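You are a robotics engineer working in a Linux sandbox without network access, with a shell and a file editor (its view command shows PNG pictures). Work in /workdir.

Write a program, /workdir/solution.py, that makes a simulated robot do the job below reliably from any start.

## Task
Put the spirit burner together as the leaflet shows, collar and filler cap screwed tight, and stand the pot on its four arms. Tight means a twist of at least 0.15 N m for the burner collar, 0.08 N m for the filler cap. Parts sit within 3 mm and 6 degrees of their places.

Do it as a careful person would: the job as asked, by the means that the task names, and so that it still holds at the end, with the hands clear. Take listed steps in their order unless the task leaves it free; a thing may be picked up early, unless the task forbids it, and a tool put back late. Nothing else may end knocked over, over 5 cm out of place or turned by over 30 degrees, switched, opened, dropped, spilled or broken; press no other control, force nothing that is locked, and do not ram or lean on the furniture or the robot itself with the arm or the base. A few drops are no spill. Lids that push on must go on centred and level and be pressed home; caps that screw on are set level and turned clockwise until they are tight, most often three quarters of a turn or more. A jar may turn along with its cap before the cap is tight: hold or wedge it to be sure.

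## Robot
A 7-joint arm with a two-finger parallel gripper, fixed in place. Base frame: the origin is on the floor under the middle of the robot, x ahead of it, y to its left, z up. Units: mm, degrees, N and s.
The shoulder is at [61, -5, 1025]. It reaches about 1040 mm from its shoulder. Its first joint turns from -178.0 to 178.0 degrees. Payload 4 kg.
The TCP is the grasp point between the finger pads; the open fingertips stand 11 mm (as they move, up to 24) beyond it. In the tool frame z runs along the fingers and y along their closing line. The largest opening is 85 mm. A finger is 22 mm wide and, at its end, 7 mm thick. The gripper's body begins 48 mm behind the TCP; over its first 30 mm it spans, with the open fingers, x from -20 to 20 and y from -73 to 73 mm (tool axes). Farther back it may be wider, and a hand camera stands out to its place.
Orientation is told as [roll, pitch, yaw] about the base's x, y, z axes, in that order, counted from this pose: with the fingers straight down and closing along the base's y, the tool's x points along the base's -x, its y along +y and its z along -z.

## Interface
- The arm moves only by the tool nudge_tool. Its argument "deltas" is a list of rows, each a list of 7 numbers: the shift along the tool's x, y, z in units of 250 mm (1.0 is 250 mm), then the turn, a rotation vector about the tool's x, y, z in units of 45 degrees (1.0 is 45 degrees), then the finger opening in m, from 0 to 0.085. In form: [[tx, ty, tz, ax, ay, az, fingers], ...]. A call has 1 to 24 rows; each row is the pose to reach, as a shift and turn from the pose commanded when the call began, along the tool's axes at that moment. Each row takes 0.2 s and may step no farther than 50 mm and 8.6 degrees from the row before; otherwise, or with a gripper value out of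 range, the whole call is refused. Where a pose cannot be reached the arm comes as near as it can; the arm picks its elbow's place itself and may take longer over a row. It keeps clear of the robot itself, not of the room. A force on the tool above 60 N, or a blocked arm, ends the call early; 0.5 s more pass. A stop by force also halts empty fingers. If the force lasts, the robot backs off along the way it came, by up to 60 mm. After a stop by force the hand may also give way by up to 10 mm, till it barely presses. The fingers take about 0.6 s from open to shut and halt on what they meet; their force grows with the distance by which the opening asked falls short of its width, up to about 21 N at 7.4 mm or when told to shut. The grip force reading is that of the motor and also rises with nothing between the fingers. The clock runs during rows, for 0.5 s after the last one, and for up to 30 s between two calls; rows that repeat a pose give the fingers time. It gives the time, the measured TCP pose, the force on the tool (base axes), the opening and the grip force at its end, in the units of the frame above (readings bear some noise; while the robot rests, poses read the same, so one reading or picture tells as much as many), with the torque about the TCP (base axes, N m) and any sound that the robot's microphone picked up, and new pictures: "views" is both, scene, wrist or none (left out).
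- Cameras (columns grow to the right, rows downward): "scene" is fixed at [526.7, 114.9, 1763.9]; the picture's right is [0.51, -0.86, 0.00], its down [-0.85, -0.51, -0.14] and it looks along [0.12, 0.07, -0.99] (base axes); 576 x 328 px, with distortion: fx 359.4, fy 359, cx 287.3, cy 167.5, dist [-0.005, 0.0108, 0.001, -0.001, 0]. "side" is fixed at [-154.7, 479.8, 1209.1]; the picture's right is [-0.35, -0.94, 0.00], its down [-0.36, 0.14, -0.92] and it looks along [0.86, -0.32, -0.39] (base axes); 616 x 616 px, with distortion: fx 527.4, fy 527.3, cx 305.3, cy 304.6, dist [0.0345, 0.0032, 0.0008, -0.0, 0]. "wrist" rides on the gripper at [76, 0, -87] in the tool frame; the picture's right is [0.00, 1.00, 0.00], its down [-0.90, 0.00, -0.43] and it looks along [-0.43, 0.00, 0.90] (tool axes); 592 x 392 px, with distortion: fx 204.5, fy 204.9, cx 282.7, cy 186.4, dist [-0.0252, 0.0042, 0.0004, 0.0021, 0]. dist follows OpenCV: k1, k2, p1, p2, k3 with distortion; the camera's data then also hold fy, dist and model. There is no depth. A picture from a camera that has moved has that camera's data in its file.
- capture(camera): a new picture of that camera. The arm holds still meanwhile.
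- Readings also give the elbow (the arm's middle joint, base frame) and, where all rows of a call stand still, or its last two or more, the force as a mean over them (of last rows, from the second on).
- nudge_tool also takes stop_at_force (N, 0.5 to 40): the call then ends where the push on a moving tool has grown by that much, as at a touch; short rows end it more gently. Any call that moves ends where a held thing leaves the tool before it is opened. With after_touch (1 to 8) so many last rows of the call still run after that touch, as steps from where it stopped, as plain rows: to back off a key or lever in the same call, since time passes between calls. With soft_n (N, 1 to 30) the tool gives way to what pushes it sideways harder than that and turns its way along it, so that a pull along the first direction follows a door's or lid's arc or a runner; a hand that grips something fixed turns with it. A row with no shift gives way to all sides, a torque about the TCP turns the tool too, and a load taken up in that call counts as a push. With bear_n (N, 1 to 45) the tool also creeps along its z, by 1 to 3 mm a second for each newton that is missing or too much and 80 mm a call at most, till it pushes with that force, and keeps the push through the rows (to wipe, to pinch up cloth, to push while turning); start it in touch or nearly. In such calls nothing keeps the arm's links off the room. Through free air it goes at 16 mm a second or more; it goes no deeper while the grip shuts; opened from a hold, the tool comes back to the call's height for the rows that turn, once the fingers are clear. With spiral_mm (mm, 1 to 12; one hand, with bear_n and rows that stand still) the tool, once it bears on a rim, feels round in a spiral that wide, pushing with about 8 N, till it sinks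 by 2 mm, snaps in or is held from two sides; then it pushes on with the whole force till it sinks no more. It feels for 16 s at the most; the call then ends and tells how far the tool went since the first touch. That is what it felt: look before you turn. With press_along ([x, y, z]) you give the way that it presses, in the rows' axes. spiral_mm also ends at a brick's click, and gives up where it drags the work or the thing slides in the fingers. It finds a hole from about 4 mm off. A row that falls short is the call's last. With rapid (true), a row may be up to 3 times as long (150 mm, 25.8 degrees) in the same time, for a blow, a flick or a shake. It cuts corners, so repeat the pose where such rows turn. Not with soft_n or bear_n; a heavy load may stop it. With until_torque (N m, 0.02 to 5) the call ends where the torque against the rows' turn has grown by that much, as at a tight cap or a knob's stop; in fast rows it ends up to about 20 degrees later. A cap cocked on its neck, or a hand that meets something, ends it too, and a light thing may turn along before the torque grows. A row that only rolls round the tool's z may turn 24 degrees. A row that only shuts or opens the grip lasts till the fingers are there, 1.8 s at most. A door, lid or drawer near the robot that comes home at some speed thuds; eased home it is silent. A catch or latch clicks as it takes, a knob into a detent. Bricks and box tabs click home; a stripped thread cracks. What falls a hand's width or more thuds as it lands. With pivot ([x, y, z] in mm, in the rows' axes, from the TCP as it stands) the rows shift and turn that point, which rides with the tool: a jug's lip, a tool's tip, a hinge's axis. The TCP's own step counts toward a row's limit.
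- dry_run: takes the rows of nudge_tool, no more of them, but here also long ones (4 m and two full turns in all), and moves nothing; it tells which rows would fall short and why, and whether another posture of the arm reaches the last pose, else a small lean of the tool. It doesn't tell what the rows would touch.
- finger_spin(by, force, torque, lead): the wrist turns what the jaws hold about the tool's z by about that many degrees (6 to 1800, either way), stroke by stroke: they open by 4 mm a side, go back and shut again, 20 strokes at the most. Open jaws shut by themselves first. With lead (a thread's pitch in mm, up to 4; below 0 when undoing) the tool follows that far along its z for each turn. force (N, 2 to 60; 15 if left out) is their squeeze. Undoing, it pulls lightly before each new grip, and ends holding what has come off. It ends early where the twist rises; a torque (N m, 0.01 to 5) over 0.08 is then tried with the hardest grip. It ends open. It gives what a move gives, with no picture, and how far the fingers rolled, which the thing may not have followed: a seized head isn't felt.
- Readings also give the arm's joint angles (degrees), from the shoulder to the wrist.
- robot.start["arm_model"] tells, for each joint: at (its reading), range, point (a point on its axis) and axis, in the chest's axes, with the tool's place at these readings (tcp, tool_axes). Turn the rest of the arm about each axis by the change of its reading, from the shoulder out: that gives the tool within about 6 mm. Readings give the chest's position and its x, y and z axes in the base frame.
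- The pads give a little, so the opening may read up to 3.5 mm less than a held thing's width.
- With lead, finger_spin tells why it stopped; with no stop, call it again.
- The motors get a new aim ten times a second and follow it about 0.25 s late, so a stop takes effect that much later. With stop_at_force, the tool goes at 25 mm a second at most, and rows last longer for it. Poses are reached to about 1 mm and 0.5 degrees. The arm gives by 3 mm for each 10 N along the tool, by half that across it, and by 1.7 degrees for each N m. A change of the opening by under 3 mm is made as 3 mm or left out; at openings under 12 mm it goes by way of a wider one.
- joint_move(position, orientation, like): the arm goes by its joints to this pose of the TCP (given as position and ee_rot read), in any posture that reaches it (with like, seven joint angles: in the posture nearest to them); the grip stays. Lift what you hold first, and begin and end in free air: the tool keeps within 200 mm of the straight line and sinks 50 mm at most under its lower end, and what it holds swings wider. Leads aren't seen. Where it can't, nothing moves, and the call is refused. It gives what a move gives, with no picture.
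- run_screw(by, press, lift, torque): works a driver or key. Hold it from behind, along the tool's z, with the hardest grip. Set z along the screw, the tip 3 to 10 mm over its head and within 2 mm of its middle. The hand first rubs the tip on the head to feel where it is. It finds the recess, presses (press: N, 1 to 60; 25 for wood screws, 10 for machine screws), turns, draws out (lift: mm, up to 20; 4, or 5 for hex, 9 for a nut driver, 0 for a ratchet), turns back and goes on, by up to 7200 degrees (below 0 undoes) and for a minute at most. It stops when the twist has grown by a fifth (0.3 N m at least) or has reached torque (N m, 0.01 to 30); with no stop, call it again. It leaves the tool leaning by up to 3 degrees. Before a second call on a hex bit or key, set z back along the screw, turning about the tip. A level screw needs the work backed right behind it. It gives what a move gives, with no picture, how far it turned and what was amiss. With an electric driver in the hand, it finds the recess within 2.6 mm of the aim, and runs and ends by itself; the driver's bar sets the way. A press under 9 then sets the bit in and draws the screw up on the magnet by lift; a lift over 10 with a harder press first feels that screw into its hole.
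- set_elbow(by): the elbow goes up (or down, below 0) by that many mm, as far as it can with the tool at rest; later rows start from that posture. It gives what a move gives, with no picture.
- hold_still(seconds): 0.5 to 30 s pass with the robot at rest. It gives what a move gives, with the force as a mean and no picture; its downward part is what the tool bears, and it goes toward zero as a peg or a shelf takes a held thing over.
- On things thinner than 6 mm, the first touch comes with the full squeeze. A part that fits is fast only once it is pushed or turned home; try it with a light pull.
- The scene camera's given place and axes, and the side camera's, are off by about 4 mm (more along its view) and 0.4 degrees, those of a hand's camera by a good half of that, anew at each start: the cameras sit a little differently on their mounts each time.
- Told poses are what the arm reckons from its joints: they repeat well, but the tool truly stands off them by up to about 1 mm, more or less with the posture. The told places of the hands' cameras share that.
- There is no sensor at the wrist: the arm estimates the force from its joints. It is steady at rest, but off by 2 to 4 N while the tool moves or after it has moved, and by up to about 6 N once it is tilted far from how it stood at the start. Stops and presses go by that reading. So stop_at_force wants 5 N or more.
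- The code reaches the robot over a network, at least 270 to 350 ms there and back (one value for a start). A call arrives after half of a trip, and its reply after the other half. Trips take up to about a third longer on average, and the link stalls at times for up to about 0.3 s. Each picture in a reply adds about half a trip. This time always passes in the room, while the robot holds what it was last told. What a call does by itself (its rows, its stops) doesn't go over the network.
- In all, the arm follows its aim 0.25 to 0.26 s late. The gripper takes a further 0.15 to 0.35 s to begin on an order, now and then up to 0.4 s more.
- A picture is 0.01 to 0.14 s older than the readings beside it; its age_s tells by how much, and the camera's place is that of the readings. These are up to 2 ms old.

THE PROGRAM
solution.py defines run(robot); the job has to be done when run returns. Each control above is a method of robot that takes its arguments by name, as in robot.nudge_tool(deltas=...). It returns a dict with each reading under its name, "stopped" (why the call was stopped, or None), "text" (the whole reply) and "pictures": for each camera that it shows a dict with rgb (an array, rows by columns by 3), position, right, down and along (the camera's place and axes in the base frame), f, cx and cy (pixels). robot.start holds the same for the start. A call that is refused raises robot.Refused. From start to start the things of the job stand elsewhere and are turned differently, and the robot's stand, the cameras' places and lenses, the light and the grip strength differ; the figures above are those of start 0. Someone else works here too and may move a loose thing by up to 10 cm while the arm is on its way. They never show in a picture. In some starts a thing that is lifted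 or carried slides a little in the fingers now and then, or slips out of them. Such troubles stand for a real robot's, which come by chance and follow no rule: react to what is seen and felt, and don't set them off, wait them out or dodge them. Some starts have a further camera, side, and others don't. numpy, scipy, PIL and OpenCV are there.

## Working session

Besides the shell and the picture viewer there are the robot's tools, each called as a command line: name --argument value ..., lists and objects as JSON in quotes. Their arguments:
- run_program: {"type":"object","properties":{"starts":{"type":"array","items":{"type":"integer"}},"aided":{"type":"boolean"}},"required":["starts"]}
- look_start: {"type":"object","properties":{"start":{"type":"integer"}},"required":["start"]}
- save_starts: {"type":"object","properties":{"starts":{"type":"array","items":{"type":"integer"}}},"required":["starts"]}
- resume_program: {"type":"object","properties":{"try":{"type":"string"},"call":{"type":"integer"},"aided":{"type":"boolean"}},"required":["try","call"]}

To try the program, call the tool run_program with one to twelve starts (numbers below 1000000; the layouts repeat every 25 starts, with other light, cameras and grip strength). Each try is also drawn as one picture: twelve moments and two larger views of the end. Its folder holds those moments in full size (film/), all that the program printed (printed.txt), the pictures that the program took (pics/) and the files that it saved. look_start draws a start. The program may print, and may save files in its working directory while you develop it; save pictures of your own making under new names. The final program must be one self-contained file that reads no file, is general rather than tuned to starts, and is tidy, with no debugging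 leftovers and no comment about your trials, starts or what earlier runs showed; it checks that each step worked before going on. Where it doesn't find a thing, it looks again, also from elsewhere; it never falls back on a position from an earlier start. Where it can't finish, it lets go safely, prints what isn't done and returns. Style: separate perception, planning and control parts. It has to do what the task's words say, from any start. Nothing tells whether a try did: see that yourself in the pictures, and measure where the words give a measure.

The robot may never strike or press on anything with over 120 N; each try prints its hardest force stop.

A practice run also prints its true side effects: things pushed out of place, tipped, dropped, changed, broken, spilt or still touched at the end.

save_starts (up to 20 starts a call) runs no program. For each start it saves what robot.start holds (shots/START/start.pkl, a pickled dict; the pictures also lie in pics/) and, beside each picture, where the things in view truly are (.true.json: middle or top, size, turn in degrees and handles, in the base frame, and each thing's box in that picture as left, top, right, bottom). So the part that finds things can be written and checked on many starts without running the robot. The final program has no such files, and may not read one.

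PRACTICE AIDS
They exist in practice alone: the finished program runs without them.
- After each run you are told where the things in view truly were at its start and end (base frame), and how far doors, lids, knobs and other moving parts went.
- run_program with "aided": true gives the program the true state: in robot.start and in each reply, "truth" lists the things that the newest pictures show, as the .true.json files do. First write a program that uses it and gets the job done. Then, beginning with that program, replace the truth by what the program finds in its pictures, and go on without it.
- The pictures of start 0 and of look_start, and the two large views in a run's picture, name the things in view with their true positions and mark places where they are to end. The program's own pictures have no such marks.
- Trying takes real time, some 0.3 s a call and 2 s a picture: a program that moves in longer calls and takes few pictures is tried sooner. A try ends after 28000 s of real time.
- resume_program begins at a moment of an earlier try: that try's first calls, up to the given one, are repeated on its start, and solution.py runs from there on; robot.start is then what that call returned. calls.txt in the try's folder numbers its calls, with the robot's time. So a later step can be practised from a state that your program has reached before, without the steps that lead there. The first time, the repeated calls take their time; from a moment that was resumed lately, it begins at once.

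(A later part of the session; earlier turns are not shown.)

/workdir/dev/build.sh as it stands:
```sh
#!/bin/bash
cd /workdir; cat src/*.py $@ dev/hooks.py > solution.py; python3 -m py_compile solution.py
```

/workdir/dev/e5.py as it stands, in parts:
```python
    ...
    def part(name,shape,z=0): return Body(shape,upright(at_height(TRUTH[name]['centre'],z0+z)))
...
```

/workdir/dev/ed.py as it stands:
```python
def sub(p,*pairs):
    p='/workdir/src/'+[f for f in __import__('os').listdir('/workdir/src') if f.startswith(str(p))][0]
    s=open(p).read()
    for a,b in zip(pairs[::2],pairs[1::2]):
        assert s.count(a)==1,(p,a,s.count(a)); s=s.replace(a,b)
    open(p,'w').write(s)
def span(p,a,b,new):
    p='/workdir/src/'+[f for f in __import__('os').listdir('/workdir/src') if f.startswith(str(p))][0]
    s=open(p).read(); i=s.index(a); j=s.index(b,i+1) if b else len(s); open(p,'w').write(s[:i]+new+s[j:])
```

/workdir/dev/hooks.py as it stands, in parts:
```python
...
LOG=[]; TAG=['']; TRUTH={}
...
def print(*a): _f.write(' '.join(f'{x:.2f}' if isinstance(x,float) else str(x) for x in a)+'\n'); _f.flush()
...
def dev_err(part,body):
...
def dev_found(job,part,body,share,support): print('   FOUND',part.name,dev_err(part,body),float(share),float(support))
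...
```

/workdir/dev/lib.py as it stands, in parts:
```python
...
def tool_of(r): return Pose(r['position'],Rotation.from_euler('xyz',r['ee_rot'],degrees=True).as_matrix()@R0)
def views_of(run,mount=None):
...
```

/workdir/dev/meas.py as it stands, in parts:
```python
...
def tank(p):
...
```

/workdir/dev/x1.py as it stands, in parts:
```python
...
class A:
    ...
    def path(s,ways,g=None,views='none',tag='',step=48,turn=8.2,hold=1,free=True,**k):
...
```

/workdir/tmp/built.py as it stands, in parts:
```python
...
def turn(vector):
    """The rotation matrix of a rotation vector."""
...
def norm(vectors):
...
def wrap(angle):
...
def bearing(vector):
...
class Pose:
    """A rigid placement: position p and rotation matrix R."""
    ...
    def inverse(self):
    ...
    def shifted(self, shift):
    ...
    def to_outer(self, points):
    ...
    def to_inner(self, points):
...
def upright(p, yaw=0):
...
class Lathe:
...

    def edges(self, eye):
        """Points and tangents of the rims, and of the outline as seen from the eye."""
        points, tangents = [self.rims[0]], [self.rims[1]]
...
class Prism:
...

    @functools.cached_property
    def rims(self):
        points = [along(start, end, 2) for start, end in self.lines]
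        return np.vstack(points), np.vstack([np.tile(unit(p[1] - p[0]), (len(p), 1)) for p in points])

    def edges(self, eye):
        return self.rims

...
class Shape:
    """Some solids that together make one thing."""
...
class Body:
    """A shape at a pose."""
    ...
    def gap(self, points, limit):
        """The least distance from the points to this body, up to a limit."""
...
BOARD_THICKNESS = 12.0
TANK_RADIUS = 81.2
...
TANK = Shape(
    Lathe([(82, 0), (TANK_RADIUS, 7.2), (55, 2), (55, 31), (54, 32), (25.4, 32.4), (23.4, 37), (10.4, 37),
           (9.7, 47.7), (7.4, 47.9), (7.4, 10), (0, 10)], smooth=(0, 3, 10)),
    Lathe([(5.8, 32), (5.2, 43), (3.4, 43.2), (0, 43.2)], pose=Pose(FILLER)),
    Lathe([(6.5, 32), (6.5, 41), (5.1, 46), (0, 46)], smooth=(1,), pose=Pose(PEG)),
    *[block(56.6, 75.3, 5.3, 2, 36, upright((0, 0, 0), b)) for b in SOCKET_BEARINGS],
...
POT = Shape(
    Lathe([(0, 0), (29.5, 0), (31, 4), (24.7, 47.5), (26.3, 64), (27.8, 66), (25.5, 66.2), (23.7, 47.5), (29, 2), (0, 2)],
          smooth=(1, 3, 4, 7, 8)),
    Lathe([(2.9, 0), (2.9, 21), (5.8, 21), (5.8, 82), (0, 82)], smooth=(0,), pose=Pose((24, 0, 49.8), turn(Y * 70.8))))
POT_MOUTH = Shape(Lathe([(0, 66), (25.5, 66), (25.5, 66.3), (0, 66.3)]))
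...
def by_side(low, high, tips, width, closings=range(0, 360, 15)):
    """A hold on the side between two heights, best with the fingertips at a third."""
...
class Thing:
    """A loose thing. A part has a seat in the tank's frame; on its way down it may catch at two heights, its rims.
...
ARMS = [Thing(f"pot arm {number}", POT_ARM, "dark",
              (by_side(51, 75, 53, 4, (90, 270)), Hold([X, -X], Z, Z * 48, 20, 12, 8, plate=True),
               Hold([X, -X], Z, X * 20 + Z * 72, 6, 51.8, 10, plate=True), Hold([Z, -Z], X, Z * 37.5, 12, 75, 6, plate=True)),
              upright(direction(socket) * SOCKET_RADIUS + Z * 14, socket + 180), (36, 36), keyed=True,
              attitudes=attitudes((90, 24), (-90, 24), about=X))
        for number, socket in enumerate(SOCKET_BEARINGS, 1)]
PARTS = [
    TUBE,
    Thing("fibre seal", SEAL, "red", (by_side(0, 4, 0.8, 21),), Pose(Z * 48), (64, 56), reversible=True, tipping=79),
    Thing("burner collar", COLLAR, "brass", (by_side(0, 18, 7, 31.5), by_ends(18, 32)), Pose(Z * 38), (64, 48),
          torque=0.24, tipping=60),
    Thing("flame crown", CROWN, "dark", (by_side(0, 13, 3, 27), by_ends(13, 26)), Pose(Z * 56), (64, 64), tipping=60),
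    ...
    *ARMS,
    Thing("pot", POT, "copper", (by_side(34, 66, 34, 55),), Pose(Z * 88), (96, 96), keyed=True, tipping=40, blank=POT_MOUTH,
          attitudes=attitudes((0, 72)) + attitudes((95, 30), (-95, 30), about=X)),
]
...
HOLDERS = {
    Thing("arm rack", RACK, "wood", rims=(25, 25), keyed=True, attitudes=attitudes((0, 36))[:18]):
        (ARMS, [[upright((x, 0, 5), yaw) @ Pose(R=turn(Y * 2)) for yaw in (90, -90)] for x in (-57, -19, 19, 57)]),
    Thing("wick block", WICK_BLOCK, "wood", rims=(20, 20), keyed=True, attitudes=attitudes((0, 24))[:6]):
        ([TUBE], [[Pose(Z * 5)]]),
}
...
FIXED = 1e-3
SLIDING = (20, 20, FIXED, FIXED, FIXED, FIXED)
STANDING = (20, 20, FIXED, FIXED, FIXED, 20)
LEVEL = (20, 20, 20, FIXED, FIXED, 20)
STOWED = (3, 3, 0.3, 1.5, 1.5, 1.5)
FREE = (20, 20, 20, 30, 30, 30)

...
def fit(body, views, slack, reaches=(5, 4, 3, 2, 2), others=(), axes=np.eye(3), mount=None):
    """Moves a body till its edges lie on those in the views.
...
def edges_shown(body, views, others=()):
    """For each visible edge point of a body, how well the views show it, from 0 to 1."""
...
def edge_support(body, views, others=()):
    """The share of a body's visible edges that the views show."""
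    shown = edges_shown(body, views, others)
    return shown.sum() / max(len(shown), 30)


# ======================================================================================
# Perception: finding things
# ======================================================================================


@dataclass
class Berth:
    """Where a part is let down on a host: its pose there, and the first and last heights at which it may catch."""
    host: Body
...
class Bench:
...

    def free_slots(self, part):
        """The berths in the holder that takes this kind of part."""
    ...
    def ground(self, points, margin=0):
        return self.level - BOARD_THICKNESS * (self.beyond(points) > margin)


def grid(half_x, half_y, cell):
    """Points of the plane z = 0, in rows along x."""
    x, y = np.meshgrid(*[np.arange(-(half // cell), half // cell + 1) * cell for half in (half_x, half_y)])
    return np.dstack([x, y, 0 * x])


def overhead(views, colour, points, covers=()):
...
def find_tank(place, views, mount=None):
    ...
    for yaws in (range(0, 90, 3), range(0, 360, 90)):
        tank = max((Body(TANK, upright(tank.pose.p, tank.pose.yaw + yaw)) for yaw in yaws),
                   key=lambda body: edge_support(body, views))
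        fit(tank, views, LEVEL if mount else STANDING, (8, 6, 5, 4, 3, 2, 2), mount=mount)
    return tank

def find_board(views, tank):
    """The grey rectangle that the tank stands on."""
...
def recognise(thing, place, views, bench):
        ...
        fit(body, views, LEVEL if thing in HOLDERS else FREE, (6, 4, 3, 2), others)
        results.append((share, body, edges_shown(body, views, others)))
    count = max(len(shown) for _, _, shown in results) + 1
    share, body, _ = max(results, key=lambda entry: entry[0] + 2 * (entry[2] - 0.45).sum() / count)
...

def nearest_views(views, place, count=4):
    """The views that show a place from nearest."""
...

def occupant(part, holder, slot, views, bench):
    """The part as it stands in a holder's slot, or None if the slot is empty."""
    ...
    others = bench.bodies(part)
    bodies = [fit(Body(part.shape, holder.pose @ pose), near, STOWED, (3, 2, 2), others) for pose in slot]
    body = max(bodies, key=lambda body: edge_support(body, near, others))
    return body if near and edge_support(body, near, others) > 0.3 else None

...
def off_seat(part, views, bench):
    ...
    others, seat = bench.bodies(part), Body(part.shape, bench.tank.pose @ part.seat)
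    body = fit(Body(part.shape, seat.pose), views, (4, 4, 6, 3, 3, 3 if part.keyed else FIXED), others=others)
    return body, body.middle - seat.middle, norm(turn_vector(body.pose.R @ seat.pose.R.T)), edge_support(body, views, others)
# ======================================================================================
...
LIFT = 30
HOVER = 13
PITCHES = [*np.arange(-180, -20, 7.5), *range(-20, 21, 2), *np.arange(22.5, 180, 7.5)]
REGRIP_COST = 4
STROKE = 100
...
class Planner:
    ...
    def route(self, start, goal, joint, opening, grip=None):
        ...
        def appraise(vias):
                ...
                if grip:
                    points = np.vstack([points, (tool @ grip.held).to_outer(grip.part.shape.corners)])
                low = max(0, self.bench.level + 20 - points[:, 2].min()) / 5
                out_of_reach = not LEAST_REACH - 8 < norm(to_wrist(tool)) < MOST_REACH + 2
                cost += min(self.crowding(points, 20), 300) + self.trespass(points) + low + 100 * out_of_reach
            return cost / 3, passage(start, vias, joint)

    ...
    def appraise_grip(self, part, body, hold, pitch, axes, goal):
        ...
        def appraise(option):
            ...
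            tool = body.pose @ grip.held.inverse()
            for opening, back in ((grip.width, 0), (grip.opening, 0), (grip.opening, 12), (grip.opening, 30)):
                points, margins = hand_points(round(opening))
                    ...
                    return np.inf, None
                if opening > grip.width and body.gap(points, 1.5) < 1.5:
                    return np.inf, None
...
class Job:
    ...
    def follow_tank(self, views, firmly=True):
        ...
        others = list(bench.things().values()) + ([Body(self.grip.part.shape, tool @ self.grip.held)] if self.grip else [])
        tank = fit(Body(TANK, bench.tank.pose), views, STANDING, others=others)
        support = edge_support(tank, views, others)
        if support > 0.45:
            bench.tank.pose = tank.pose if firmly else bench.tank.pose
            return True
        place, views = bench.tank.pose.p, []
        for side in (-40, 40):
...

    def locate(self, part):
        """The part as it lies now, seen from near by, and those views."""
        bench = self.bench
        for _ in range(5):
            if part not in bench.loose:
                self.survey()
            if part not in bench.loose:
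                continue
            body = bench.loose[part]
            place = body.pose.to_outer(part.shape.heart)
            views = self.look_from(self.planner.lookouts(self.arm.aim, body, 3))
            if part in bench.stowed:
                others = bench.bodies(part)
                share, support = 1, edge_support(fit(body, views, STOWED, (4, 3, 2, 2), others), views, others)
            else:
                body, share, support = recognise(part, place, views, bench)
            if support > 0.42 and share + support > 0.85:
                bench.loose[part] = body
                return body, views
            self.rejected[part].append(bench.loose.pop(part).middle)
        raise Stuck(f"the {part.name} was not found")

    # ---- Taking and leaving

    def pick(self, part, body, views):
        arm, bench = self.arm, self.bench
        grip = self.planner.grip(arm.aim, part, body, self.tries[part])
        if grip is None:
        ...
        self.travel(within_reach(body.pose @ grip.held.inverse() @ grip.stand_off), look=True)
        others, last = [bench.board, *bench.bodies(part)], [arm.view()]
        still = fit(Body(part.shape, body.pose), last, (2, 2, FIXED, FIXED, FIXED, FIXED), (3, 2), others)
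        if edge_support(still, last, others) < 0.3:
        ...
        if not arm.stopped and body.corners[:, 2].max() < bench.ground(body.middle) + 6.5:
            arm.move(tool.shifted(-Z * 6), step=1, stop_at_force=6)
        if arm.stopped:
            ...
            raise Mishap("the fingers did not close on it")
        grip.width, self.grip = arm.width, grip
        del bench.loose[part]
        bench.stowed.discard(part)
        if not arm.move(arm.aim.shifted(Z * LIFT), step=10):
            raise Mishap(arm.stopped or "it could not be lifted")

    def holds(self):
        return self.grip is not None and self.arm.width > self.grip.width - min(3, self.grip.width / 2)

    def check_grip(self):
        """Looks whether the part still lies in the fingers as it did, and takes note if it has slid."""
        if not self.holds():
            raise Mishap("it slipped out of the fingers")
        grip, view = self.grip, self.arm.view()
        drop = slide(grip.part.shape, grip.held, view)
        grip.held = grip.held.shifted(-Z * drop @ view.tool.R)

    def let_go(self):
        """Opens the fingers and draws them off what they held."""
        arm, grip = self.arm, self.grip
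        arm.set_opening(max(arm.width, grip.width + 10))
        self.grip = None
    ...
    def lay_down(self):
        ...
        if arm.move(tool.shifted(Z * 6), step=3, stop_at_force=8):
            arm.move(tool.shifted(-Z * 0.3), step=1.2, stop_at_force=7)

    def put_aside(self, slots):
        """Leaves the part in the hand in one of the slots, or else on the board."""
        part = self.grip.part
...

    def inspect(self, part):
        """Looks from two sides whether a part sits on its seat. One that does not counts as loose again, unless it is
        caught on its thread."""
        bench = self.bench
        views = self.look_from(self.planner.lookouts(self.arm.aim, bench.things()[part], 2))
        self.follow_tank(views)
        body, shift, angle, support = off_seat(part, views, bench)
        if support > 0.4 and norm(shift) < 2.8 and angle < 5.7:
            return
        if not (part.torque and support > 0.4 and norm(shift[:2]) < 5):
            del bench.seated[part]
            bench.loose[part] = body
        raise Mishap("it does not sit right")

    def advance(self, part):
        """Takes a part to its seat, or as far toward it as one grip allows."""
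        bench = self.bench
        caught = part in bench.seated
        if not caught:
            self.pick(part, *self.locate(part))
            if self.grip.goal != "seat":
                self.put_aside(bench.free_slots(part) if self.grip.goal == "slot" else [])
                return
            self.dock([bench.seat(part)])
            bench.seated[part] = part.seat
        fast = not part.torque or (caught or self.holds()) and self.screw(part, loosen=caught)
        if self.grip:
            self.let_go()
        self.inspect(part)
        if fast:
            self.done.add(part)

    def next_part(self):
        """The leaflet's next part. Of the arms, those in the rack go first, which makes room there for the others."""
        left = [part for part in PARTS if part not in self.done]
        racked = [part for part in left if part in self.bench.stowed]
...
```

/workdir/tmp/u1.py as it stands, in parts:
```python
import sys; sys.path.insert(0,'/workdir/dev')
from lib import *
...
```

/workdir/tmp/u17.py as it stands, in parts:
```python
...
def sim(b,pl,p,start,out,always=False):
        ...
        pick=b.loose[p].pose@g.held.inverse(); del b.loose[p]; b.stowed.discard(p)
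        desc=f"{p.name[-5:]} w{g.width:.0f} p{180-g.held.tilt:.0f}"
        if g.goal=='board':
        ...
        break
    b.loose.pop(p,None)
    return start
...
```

```bash
cd /workdir; cat tmp/u1.py | head -30; cat > tmp/ed14.py <<'E'
import sys; sys.path.insert(0,'/workdir/dev')
from ed import *
sub(1,'''    def edges(self, eye):
        found =''','''    @functools.cached_property
    def skin(self):
        """Points spread over the shape."""
        return np.vstack([self.edges(1000 * side)[0][::3] for side in (X, Y)])

    def edges(self, eye):
        found =''')
sub(3,'STOWED = (3, 3, 0.3, 1.5, 1.5, 1.5)\n','',
'''    return shown.sum() / max(len(shown), 30)
''','''    return shown.sum() / max(len(shown), 30)


def best_shown(bodies, views, others=()):
    return max(bodies, key=lambda body: edge_support(body, views, others))


def swung(body, angles):
    """The body turned about its own axis by each of the angles."""
    return [Body(body.shape, body.pose @ upright(0 * Z, angle)) for angle in angles]
''')
sub(4,'''        tank = max((Body(TANK, upright(tank.pose.p, tank.pose.yaw + yaw)) for yaw in yaws),
                   key=lambda body: edge_support(body, views))
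''','''        tank = best_shown(swung(Body(TANK, tank.pose), yaws), views)
''',
'''def find_board(''','''def track_tank(pose, views, others):
    """The tank, which may have slid or turned somewhat from a pose."""
    centred = fit(Body(Shape(TANK.solids[0]), pose), views, SLIDING, (12, 9, 6, 4), others)
    guesses = Body(TANK, pose), best_shown(swung(Body(TANK, centred.pose), range(-30, 31, 3)), views, others)
    return best_shown([fit(guess, views, STANDING, others=others) for guess in guesses], views, others)


def find_board(''',
'''def occupant(''','''def fit_stowed(part, pose, views, others):
    """A part that stands in a slot. A flat one counts as not leaning sideways: held so, it would jam."""
    slack = 3, 3, 0.3, FIXED if part.keyed else 1.5, 1.5, 1.5
    return fit(Body(part.shape, pose), views, slack, (4, 3, 2, 2), others, pose.R)


def occupant(''',
'''    bodies = [fit(Body(part.shape, holder.pose @ pose), near, STOWED, (3, 2, 2), others) for pose in slot]
    body = max(bodies, key=lambda body: edge_support(body, near, others))
''','''    body = best_shown([fit_stowed(part, holder.pose @ pose, near, others) for pose in slot], near, others)
''')
E
python3 tmp/ed14.py; cd tmp; cat > v2.py <<'E'
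from u1 import *
for s in sys.argv[1:]:
    run='019_start'+s; V=views_of(run); m=V[0].mount
    L=open(f'/workdir/runs/{run}/log.txt').read()
    place=np.array([t['centre'] for t in V[0].r['truth'] if t['name']=='spirit tank'][0]) if 0 else None
    print(s)
E
python3 - <<'E'
import pickle
L=pickle.load(open('/workdir/runs/019_start135/log.pkl','rb'))
print([ (i,t) for i,(t,r) in enumerate(L) if i<3 or 'pot' in t and 'arm' not in t]); print([t for t in L[-1][1]['truth'] if 'cup' in t['name']])
E
```

```text
import sys; sys.path.insert(0,'/workdir/dev')
from lib import *
def calib(run):
    m=Mount(); vs=views_of(run,m); cal=[v for v in vs if v.tag in('cal','')]
    cal=cal[:[i for i,v in enumerate(vs) if v.tag=='survey'][0]][-(4 if run<'017' else 6):]
    place=spot_tank(cal[0]); balance(cal[0],place); tank=find_tank(place,cal,m)
    if run<'017':
        sv=[v for v in vs if v.tag=='survey'][:8]; sv=[v for v in sv if edge_support(tank,[v])>.3 and len(visible_edges(v,tank).pixels)>300]
        fit(tank,sv+cal,LEVEL,(4,3,2,2),mount=m)
    b=Bench(); b.tank=tank; b.board=find_board(cal,tank)
    return vs,b,m
def truth(vs,name):
    for v in vs:
        for t in v.r['truth'] or []:
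            if t['name']==name and 'tilt' in t: return t
[(0, ''), (1, ''), (2, ''), (111, 'locate pot'), (112, 'locate pot'), (113, 'locate pot'), (114, 'pick pot'), (115, 'dock pot'), (116, 'check pot'), (117, 'check pot')]
[{'name': 'one cup pot', 'centre': [637.0, 177.0, 866.0], 'size': [133.0, 62.0, 82.0], 'yaw': -42.0, 'tilt': 0, 'foot_top_z': [825.0, 907.0]}]
```

```bash
cd /workdir/tmp; cat > v2.py <<'E'
from u1 import *
def tr(v,name):
    x=[t for t in v.r['truth'] or [] if t['name']==name and 'tilt' in t]; return x[0] if x else None
for s in sys.argv[1:]:
    vs,b,m=calib('019_start'+s); out=[]; t0=time.time(); pose=b.tank.pose
    for v in vs:
        if v.tag.startswith(('dock','screw')) and tr(v,'spirit tank'):
            t=tr(v,'spirit tank'); k=track_tank(pose,[v],[]); 
            out.append(f"{norm(k.pose.p[:2]-t['centre'][:2]):.0f}/{wrap(k.pose.yaw-t['yaw']):.0f}/{edge_support(k,[v])*100:.0f}")
    print(s,' '.join(out),round(time.time()-t0))
    for tag in ('locate pot','dock pot','check pot'):
        V=[v for v in vs if v.tag==tag][:3 if 'loc' in tag else 1 if 'dock' in tag else 2]
        if not V or not tr(V[0],'one cup pot'): continue
        t=tr(V[0],'one cup pot'); R=turn(Z*t['yaw']); body=Body(POT,Pose(np.array(t['centre'])-R@POT.middle,R))
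        sup=[edge_support(x,V) for x in swung(body,range(-8,9,2))]
        print('   ',tag,t['yaw'],(np.array(sup)*100).round().astype(int))
E
(python3 v2.py 125 126 130 > o1.txt & python3 v2.py 135 137 142 > o2.txt; wait); cat o1.txt o2.txt
```

```text
125 0/-0/77 1/-0/81 0/0/62 1/-0/71 1/-0/74 0/0/66 2/1/30 20/105/20 21/-6/23 3
126 1/0/76 1/0/74 1/0/70 1/-0/71 1/0/67 1/-0/60 1/0/55 1/0/64 0/-0/62 1/-0/56 1/-0/55 1/0/44 4
    locate pot -37.0 [39 40 41 42 55 45 40 40 41]
    dock pot 40.0 [35 34 34 35 35 40 37 37 36]
    check pot 40.0 [41 41 42 42 49 46 40 40 40]
130 0/0/76 0/0/81 0/0/65 0/-0/68 0/0/65 0/-0/58 1/-0/67 0/0/71 0/-0/60 0/0/61 0/-0/55 1/-0/46 4
    locate pot 148.0 [38 37 36 39 60 39 35 36 37]
    dock pot -48.0 [40 41 41 40 41 41 41 41 40]
    check pot -48.0 [61 61 59 62 78 67 62 61 61]
135 1/0/82 1/0/81 1/0/69 1/0/76 1/0/72 1/-0/71 1/-0/76 1/-0/66 1/-0/73 1/-0/70 1/-0/64 1/-0/62 1/-0/59 1/0/47 4
    locate pot -128.0 [57 56 55 60 70 58 57 56 55]
    dock pot -42.0 [56 57 55 57 56 57 56 57 56]
    check pot -42.0 [62 62 64 63 71 64 63 65 60]
137 1/-0/83 1/-0/82 1/-0/68 1/-0/76 1/-0/78 1/-0/72 0/-1/60 0/-1/62 0/-1/65 0/-0/60 1/-1/58 0/-1/62 0/-1/42 4
    locate pot -37.0 [47 47 50 48 61 52 47 47 48]
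    dock pot 56.0 [41 43 40 40 56 44 43 44 45]
    check pot 56.0 [46 48 50 49 67 52 51 49 49]
142 0/0/74 1/0/78 0/0/62 1/-0/70 1/0/65 1/-0/56 1/0/63 1/-0/68 0/0/67 1/-0/56 1/0/52 1/-0/43 4
    locate pot -3.0 [47 47 47 51 58 47 45 46 45]
    dock pot -45.0 [48 46 47 50 54 46 49 47 49]
    check pot -46.0 [51 50 51 53 62 49 48 49 49]
```

```bash
cd /workdir/tmp; cat > v3.py <<'E'
import sys; sys.path.insert(0,'/workdir/dev')
from lib import *
import os
rows=[]
for d in sorted(glob.glob('/workdir/runs/01[6789]_*')):
    if not os.path.exists(d+'/log.pkl'): continue
    L=pickle.load(open(d+'/log.pkl','rb'))
    def last(tag):
        for t,r in L[::-1]:
            x=[q for q in r['truth'] or [] if q['name']=='one cup pot' and 'tilt' in q]
            if t==tag and x: return tool_of(r),x[0]['yaw']
    a,b=last('pick pot'),last('dock pot')
    if a and b:
        c=[wrap(bearing(t.R[:,1])-y) for t,y in (a,b)]
        rows.append((round(c[0]%180),round(wrap(c[1]-c[0]),1),round(180-a[0].tilt),d[-12:]))
for r in sorted(rows): print(r,end=' ')
E
python3 v3.py
```

```text
(15, np.float64(3.0), 18, '019_start130') (30, np.float64(-5.2), 10, '019_start135') (30, np.float64(-0.7), 14, '018_start121') (30, np.float64(-0.3), 16, '019_start138') (30, np.float64(-0.1), 0, '019_start133') (30, np.float64(0.0), 10, '018_start102') (30, np.float64(0.2), 6, '018_start111') (45, np.float64(-0.1), 8, '019_start131') (60, np.float64(-0.7), 0, '019_start142') (75, np.float64(-0.2), 2, '018_start114') (75, np.float64(0.3), 0, '019_start128') (105, np.float64(-0.3), 14, '018_start115') (120, np.float64(-0.3), 0, '018_start116') (120, np.float64(0.0), 0, '019_start126') (135, np.float64(0.5), 4, '019_start137') (135, np.float64(0.6), 8, '018_start107') (150, np.float64(-0.4), 0, '019_start129')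 (150, np.float64(-0.1), 20, '018_start118') 
```

```bash
cd /workdir; cat > tmp/ed15.py <<'E'
import sys; sys.path.insert(0,'/workdir/dev')
from ed import *
sub(2,'''Thing("pot", POT, "copper", (by_side(34, 66, 34, 55),), Pose(Z * 88), (96, 96), keyed=True, tipping=40, blank=POT_MOUTH,
          attitudes=''','''Thing("pot", POT, "copper", (by_side(34, 66, 34, 55, [*range(40, 141, 10), *range(220, 321, 10)]),), Pose(Z * 88),
          (96, 96), keyed=True, tipping=40, blank=POT_MOUTH,
          attitudes=''')
sub(4,'''    body = fit(Body(part.shape, seat.pose), views, (4, 4, 6, 3, 3, 3 if part.keyed else FIXED), others=others)
''','''    body = fit(Body(part.shape, seat.pose), views, (4, 4, 6, 3, 3, FIXED), others=others)
    if part.keyed:
        body = fit(best_shown(swung(body, range(-12, 13)), views, others), views, (4, 4, 6, 3, 3, 3), others=others)
''',
'''    def free_slots(self, part):''','''    def holder(self, part):
        """The body of the holder that a part stands in, if it does."""
        holders = [self.loose[holder] for holder, (parts, _) in HOLDERS.items() if part in parts and holder in self.loose]
        return holders[0] if holders and part in self.stowed else None

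    def free_slots(self, part):''')
sub(5,'''                    points = np.vstack([points, (tool @ grip.held).to_outer(grip.part.shape.corners)])
''','''                    load = (tool @ grip.held).to_outer(grip.part.shape.skin)
                    points = np.vstack([points, load, load - Z * SAG])
''',
"cost += min(self.crowding(points, 20), 300) + self.trespass(points) + low + 100 * out_of_reach\n            return cost / 3,",
"cost += min(self.crowding(points, 22), 300) + (self.trespass(points) + low) / 3 + 100 * out_of_reach\n            return cost,",
"HOVER = 13\n","HOVER = 13\nSAG = 8\n")
sub(8,'''        tank = fit(Body(TANK, bench.tank.pose), views, STANDING, others=others)
        support = edge_support(tank, views, others)
''','''        tank = track_tank(bench.tank.pose, views, others)
        support, change = edge_support(tank, views, others), bench.tank.pose.inverse() @ tank.pose
''','''        if support > 0.45:
            bench.tank.pose = tank.pose if firmly else bench.tank.pose
            return True
''','''        if support > 0.5:
            still = norm(change.p) < 3 and abs(change.yaw) < 3
            if firmly or not still:
                bench.tank.pose = tank.pose
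            return still
''',
'''                share, support = 1, edge_support(fit(body, views, STOWED, (4, 3, 2, 2), others), views, others)
''','''                body = fit_stowed(part, body.pose, views, others)
                share, support = 1, edge_support(body, views, others)
''',
"arm.move(tool.shifted(-Z * 6), step=1, stop_at_force=6)","arm.move(tool.shifted(-Z * 9), step=1, stop_at_force=6)",
'''        grip.width, self.grip = arm.width, grip
        del bench.loose[part]
        bench.stowed.discard(part)
        TAG[0] = 'lift ' + part.name  # dev
        if not arm.move(arm.aim.shifted(Z * LIFT), step=10):
            raise Mishap(arm.stopped or "it could not be lifted")
''','''        grip.width, self.grip = arm.width, grip
        self.lift(last)

    def lift(self, views):
        """Lifts the part just gripped. Its holder, which the views show, has to stay behind."""
        arm, bench, part = self.arm, self.bench, self.grip.part
        holder, start = bench.holder(part), arm.aim
        del bench.loose[part]
        bench.stowed.discard(part)
        TAG[0] = 'lift ' + part.name  # dev
        arm.move(start.shifted(Z * LIFT), step=10, look=holder is not None)
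        if arm.stopped:
            raise Mishap(arm.stopped)
        if holder is not None:
            before, after = [edge_support(fit(Body(holder.shape, holder.pose), seen, STANDING), seen) for seen in (views, [arm.view()])]
            print('   holder', before, after)  # dev
            if after < 0.5 * before:
                arm.move(start, step=3, stop_at_force=8)
                self.let_go()
                raise Mishap("its holder came up with it")
''')
E
python3 tmp/ed15.py; dev/build.sh; cd tmp; sed -i 's/^    b.loose.pop(p,None)$/    b.loose.pop(p,None)/' u17.py; cat > v4.py <<'E'
from u17 import *
for s in map(int,sys.argv[1:]):
    b=bench_of(s); pl=Planner(b); out=[]
    for p in PARTS[:-1]: b.loose.pop(p,None); b.seated[p]=p.seat
    b.stowed=set()
    sim(b,pl,PARTS[-1],Pose((550,200,900),pointing_down(20)),out,True); print(s,'|'.join(o[4:] for o in out),end='; ',flush=True)
E
(python3 v4.py $(seq 0 12) > o1.txt & python3 v4.py $(seq 13 24) > o2.txt; wait); cat o1.txt o2.txt
```

```text
0 w55 p16 L707 c0.0; 1 w55 p0 L638 c0.2; 2 w55 p22 L686 c0.0; 3 w55 p0 L674 c0.3; 4 w55 p0 L605 c0.0; 5 w55 p20 L674 c1.6; 6 w55 p6 L713 c0.3; 7 w55 p8 L705 c0.2; 8 w55 p0 L685 c0.1; 9 w55 p0 L680 c0.3; 10 w55 p10 L706 c0.2; 11 w55 p10 L676 c0.2; 12 w55 p4 L709 c0.2; 13 w55 p16 L702 c0.1; 14 w55 p2 L709 c0.2; 15 w55 p12 L708 c1.2; 16 w55 p0 L638 c0.2; 17 w55 p0 L712 c0.1; 18 w55 p20 L707 c0.0; 19 w55 p0 L684 c0.2; 20 w55 p22 L706 c0.5; 21 w55 p18 L670 c0.2; 22 w55 p22 board t0|w55 p10 board t0|w55 p10 board t0|w55 p10 board t0|w55 p10 board t0; 23 w55 p0 L692 c0.1; 24 w55 p0 L697 c0.4; 
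```

```bash
cd /workdir; cat > tmp/ed16.py <<'E'
import sys; sys.path.insert(0,'/workdir/dev')
from ed import *
sub(2,'''(by_side(34, 66, 34, 55, [*range(40, 141, 10), *range(220, 321, 10)]),), Pose(Z * 88),
          (96, 96), keyed''','''(by_side(34, 66, 34, 55), by_side(62, 66, 56, 55)), Pose(Z * 88), (96, 96),
          keyed''')
sub(5,"((grip.width, 0), (grip.opening, 0), (grip.opening, 12), (grip.opening, 30))","((grip.width, 0), (grip.width + 6, 0), *[(grip.opening, back) for back in (0, 12, 30)])",
"body.gap(points, 1.5) < 1.5","body.gap(points, 2) < 2")
E
python3 tmp/ed16.py; dev/build.sh; cd tmp; sed -i 's/desc=f"{p.name\[-5:\]} w{g.width:.0f} p{180-g.held.tilt:.0f}"/desc=f"{p.name[-5:]} w{g.width:.0f} p{180-g.held.tilt:.0f}"+(f" c{bearing(g.held.R[1])%180:.0f} z{g.held.p[2]:.0f}" if p.name=="pot" else "")/' u17.py; (python3 v4.py $(seq 0 12) > o1.txt & python3 v4.py $(seq 13 24) > o2.txt; wait); cat o1.txt o2.txt; echo; (python3 u17.py $(seq 0 12) > o1.txt & python3 u17.py $(seq 13 24) > o2.txt; wait); cat o1.txt o2.txt | grep -E 'NONE|NOREST|board'
```

```text
0 w55 p16 c135 z52 L708 c0.0; 1 w55 p0 c150 z54 L638 c0.2; 2 w55 p30 c165 z68 L581 c0.0; 3 w55 p0 c75 z54 L674 c0.3; 4 w55 p0 c75 z54 L605 c0.0; 5 w55 p20 c120 z51 L674 c1.6; 6 w55 p8 c60 z53 L704 c0.3; 7 w55 p6 c150 z53 L711 c0.2; 8 w55 p0 c150 z54 L685 c0.1; 9 w55 p0 c75 z54 L680 c0.3; 10 w55 p10 c45 z53 L706 c0.2; 11 w55 p6 c30 z53 L699 c0.2; 12 w55 p4 c150 z53 L709 c0.2; 13 w55 p16 c45 z52 L703 c0.1; 14 w55 p2 c90 z54 L709 c0.2; 15 w55 p8 c120 z53 L713 c1.3; 16 w55 p0 c150 z54 L638 c0.2; 17 w55 p0 c105 z54 L712 c0.1; 18 w55 p20 c150 z51 L707 c0.0; 19 w55 p0 c135 z54 L684 c0.2; 20 w55 p22 c75 z50 L711 c0.4; 21 w55 p12 c30 z52 L706 c0.2; 22 w55 p22 c75 z50 board t0|w55 p10 c15 z53 L734 c1.3; 23 w55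 p0 c120 z54 L692 c0.1; 24 w55 p0 c75 z54 L697 c0.4; 
9 0.8s|crown w27 p30 L566 c0.7|r cap w21 p30 board t0|r cap w21 p0 L598 c2.4 21s
22 0.8s|pot w55 p22 c105 z50 board t0|pot w55 p10 c15 z53 L734 c1.3 21s
```

```bash
cd /workdir; cat > tmp/ed17.py <<'E'
import sys; sys.path.insert(0,'/workdir/dev')
from ed import *
sub(4,'''        return self.level - BOARD_THICKNESS * (self.beyond(points) > margin)
''','''        return self.level - BOARD_THICKNESS * (self.beyond(points) > margin)

    def unrest(self, thing, body):
        """How far a body is from lying at rest: sunk into the ground, or hovering clear of everything."""
        points = body.pose.to_outer(body.shape.skin)
        sunk = (self.ground(points, -4) - points[:, 2]).max()
        gaps = [other.gap(points, 30) for other in self.bodies(thing)]
        return max(sunk, min((points[:, 2] - self.ground(points, 4)).min(), *gaps))
''',
'''        results.append((share, body, edges_shown(body, views, others)))
''','''        share -= 0.05 * max(0, bench.unrest(thing, body) - 4)
        results.append((share, body, edges_shown(body, views, others)))
''')
span(8,'    def locate(self, part):','    # ---- Taking and leaving','''    def locate(self, part):
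        """The part as it lies now, seen from near by, and those views."""
        bench = self.bench
        for _ in range(5):
            if part not in bench.things():
                self.survey()
            body = bench.things().get(part)
            if body is None:
                continue
            TAG[0] = 'locate ' + part.name  # dev
            views, others = self.look_from(self.planner.lookouts(self.arm.aim, body, 3)), bench.bodies(part)
            if part in bench.stowed:
                body, share = fit_stowed(part, body.pose, views, others), 1
            elif bench.seated.pop(part, None):
                body, share = fit(body, views, FREE, others=others), 1
            else:
                body, share, _ = recognise(part, body.pose.to_outer(part.shape.heart), views, bench)
            support = edge_support(body, views, [bench.board, *others])
            dev_found(self, part, body, share, support)  # dev
            if support > 0.42 and share > 0.2 and share + support > 0.85:
                bench.loose[part] = body
                return body, views
            self.rejected[part].append(bench.loose.pop(part, body).middle)
            bench.stowed.discard(part)
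        raise Stuck(f"the {part.name} was not found")

''')
sub(8,'''        others, last = [bench.board, *bench.bodies(part)], [arm.view()]
''','''        others, last, unloaded = [bench.board, *bench.bodies(part)], [arm.view()], arm.force[2]
''','self.lift(last)','self.lift(last, unloaded)')
span(8,'    def lift(self, views):','    def holds(self):','''    def lift(self, views, unloaded):
        """Lifts the part just gripped, and puts it back if the tank or its holder comes up with it. The views and the
        force unloaded are from just before the grip."""
        arm, bench, part = self.arm, self.bench, self.grip.part
        holder, start = bench.holder(part), arm.aim
        del bench.loose[part]
        bench.stowed.discard(part)
        TAG[0] = 'lift ' + part.name  # dev
        arm.move(start.shifted(Z * LIFT), step=10, look=holder is not None)
        if arm.stopped:
            raise Mishap(arm.stopped)
        on_tank = norm(bench.tank.pose.to_inner((start @ self.grip.held).p)[:2]) < TANK_RADIUS
        heavy = on_tank and arm.force[2] < unloaded - 6
        if holder: print('   holder', still_shown(holder, views), still_shown(holder, [arm.view()]))  # dev
        if heavy or holder and still_shown(holder, [arm.view()]) < still_shown(holder, views) / 2:
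            arm.move(start, step=3)
            if heavy and part.torque:
                bench.seated[part] = part.seat
            self.let_go()
            raise Mishap("what it stands in came up with it")

''')
sub(4,'''def nearest_views(''','''def still_shown(body, views):
    """How well the views show a body standing about where it stood."""
    return edge_support(fit(Body(body.shape, body.pose), views, STANDING), views)


def nearest_views(''')
sub(8,'''            arm.move(tool.shifted(-Z * 0.3), step=1.2, stop_at_force=7)
''','''            arm.move(tool.shifted(-Z * 0.3), step=1.2, stop_at_force=7)
        if not self.holds():
            raise Mishap("it slipped out of the fingers")
''')
span(8,'    def inspect(self, part):','    def next_part(self):','''    def inspect(self, part):
        """Looks from two sides whether a part sits on its seat. If not, notes where it is instead."""
        bench = self.bench
        TAG[0] = 'check ' + part.name  # dev
        views = self.look_from(self.planner.lookouts(self.arm.aim, bench.things()[part], 2))
        self.follow_tank(views)
        body, shift, angle, support = off_seat(part, views, bench)
        print('   SITS', shift @ bench.tank.pose.R, angle, support)  # dev
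        if support > 0.4 and norm(shift) < 2.8 and angle < 5.5:
            return True
        print(f"{part.name}: it does not sit right")
        if support > 0.55 and (norm(shift[:2]) < 5 or not part.torque):
            bench.seated[part] = bench.tank.pose.inverse() @ body.pose
        else:
            bench.loose[part] = Body(part.shape, bench.tank.pose @ bench.seated.pop(part))
        return False

    def advance(self, part):
        """Takes a part to its seat, or as far toward it as one grip allows."""
        bench = self.bench
        caught = bool(part.torque) and part in bench.seated
        if not caught:
            self.pick(part, *self.locate(part))
            if self.grip.goal != "seat":
                self.put_aside(bench.free_slots(part) if self.grip.goal == "slot" else [])
                return
            self.dock([bench.seat(part)])
        bench.seated[part] = part.seat
        fast = not part.torque or (caught or self.holds()) and self.screw(part, loosen=caught)
        if self.grip:
            self.let_go()
        if self.inspect(part) and fast:
            self.done.add(part)

''')
E
python3 tmp/ed17.py; cat > dev/e9.py <<'E'


# ---- drop experiment
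_travel=Job.travel
def travel(self,goal,look=False):
    arm=self.arm
    if self.grip and self.grip.part in self.drops:
        self.drops.discard(self.grip.part); part=self.grip.part
        poses=self.planner.route(arm.aim,goal,arm.roll,arm.opening,self.grip)
        k=self.rs.randint(0,len(poses)+1)
        if k: arm.send(poses[:k])
        arm.opening=min(85,self.grip.width+16); arm.send([arm.aim]*5); 
        print('DROP',part.name,k,len(poses),self.bench.tank.pose.to_inner((arm.aim@self.grip.held).p))
        self.grip=None; TAG[0]='drop '+part.name
        raise Mishap('dropped')
    _travel(self,goal,look)
Job.travel=travel
_survey=Job.survey
def survey(self):
    dropped=TAG[0].startswith('drop ') and TAG[0][5:]
    _survey(self)
    if dropped:
        part=[p for p in PARTS if p.name==dropped][0]
        if part in ARMS:
            known=[b.middle for p,b in self.bench.things().items() if p in ARMS and (p in self.bench.seated or p in self.bench.stowed)]
            seen=[t for _,r in LOG[-8:] for t in r['truth'] or [] if t['name']=='pot arm' and all(norm(k-t['centre'])>8 for k in known)]
            t=seen[-1] if seen else None
        else: t=TRUTH.get({'pot':'one cup pot'}.get(part.name,part.name))
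        if t:
            print('LIES',part.name,self.bench.tank.pose.to_inner(t['centre']),t['tilt'],dev_err(part,self.bench.loose[part]) if part in self.bench.loose else 'MISSING')
            TAG[0]='lies '+part.name
            self.look_from(self.planner.lookouts(self.arm.aim,Body(part.shape,Pose(np.array(t['centre'])-part.shape.middle)),3))
Job.survey=survey
def run(robot):
    job=Job(robot); job.drops=set()
    job.arrive(); job.survey()
    job.rs=np.random.RandomState(int(abs(job.bench.tank.pose.p[0])*1000)%100000)
    job.drops={p for p in PARTS if job.rs.rand()<(0.75 if p.name=='pot' else 0.45)}
    for _ in range(4):
        try: job.assemble(); break
        except Stuck as e:
            p=job.next_part(); print('STUCK',e); job.done.add(p)
            if p.name=='burner collar': job.done.add(PARTS[3])
            if p in ARMS: job.done.add(PARTS[-1])
            job.withdraw()
    job.withdraw()
E
dev/build.sh dev/e9.py
```

```text
(no output)
```

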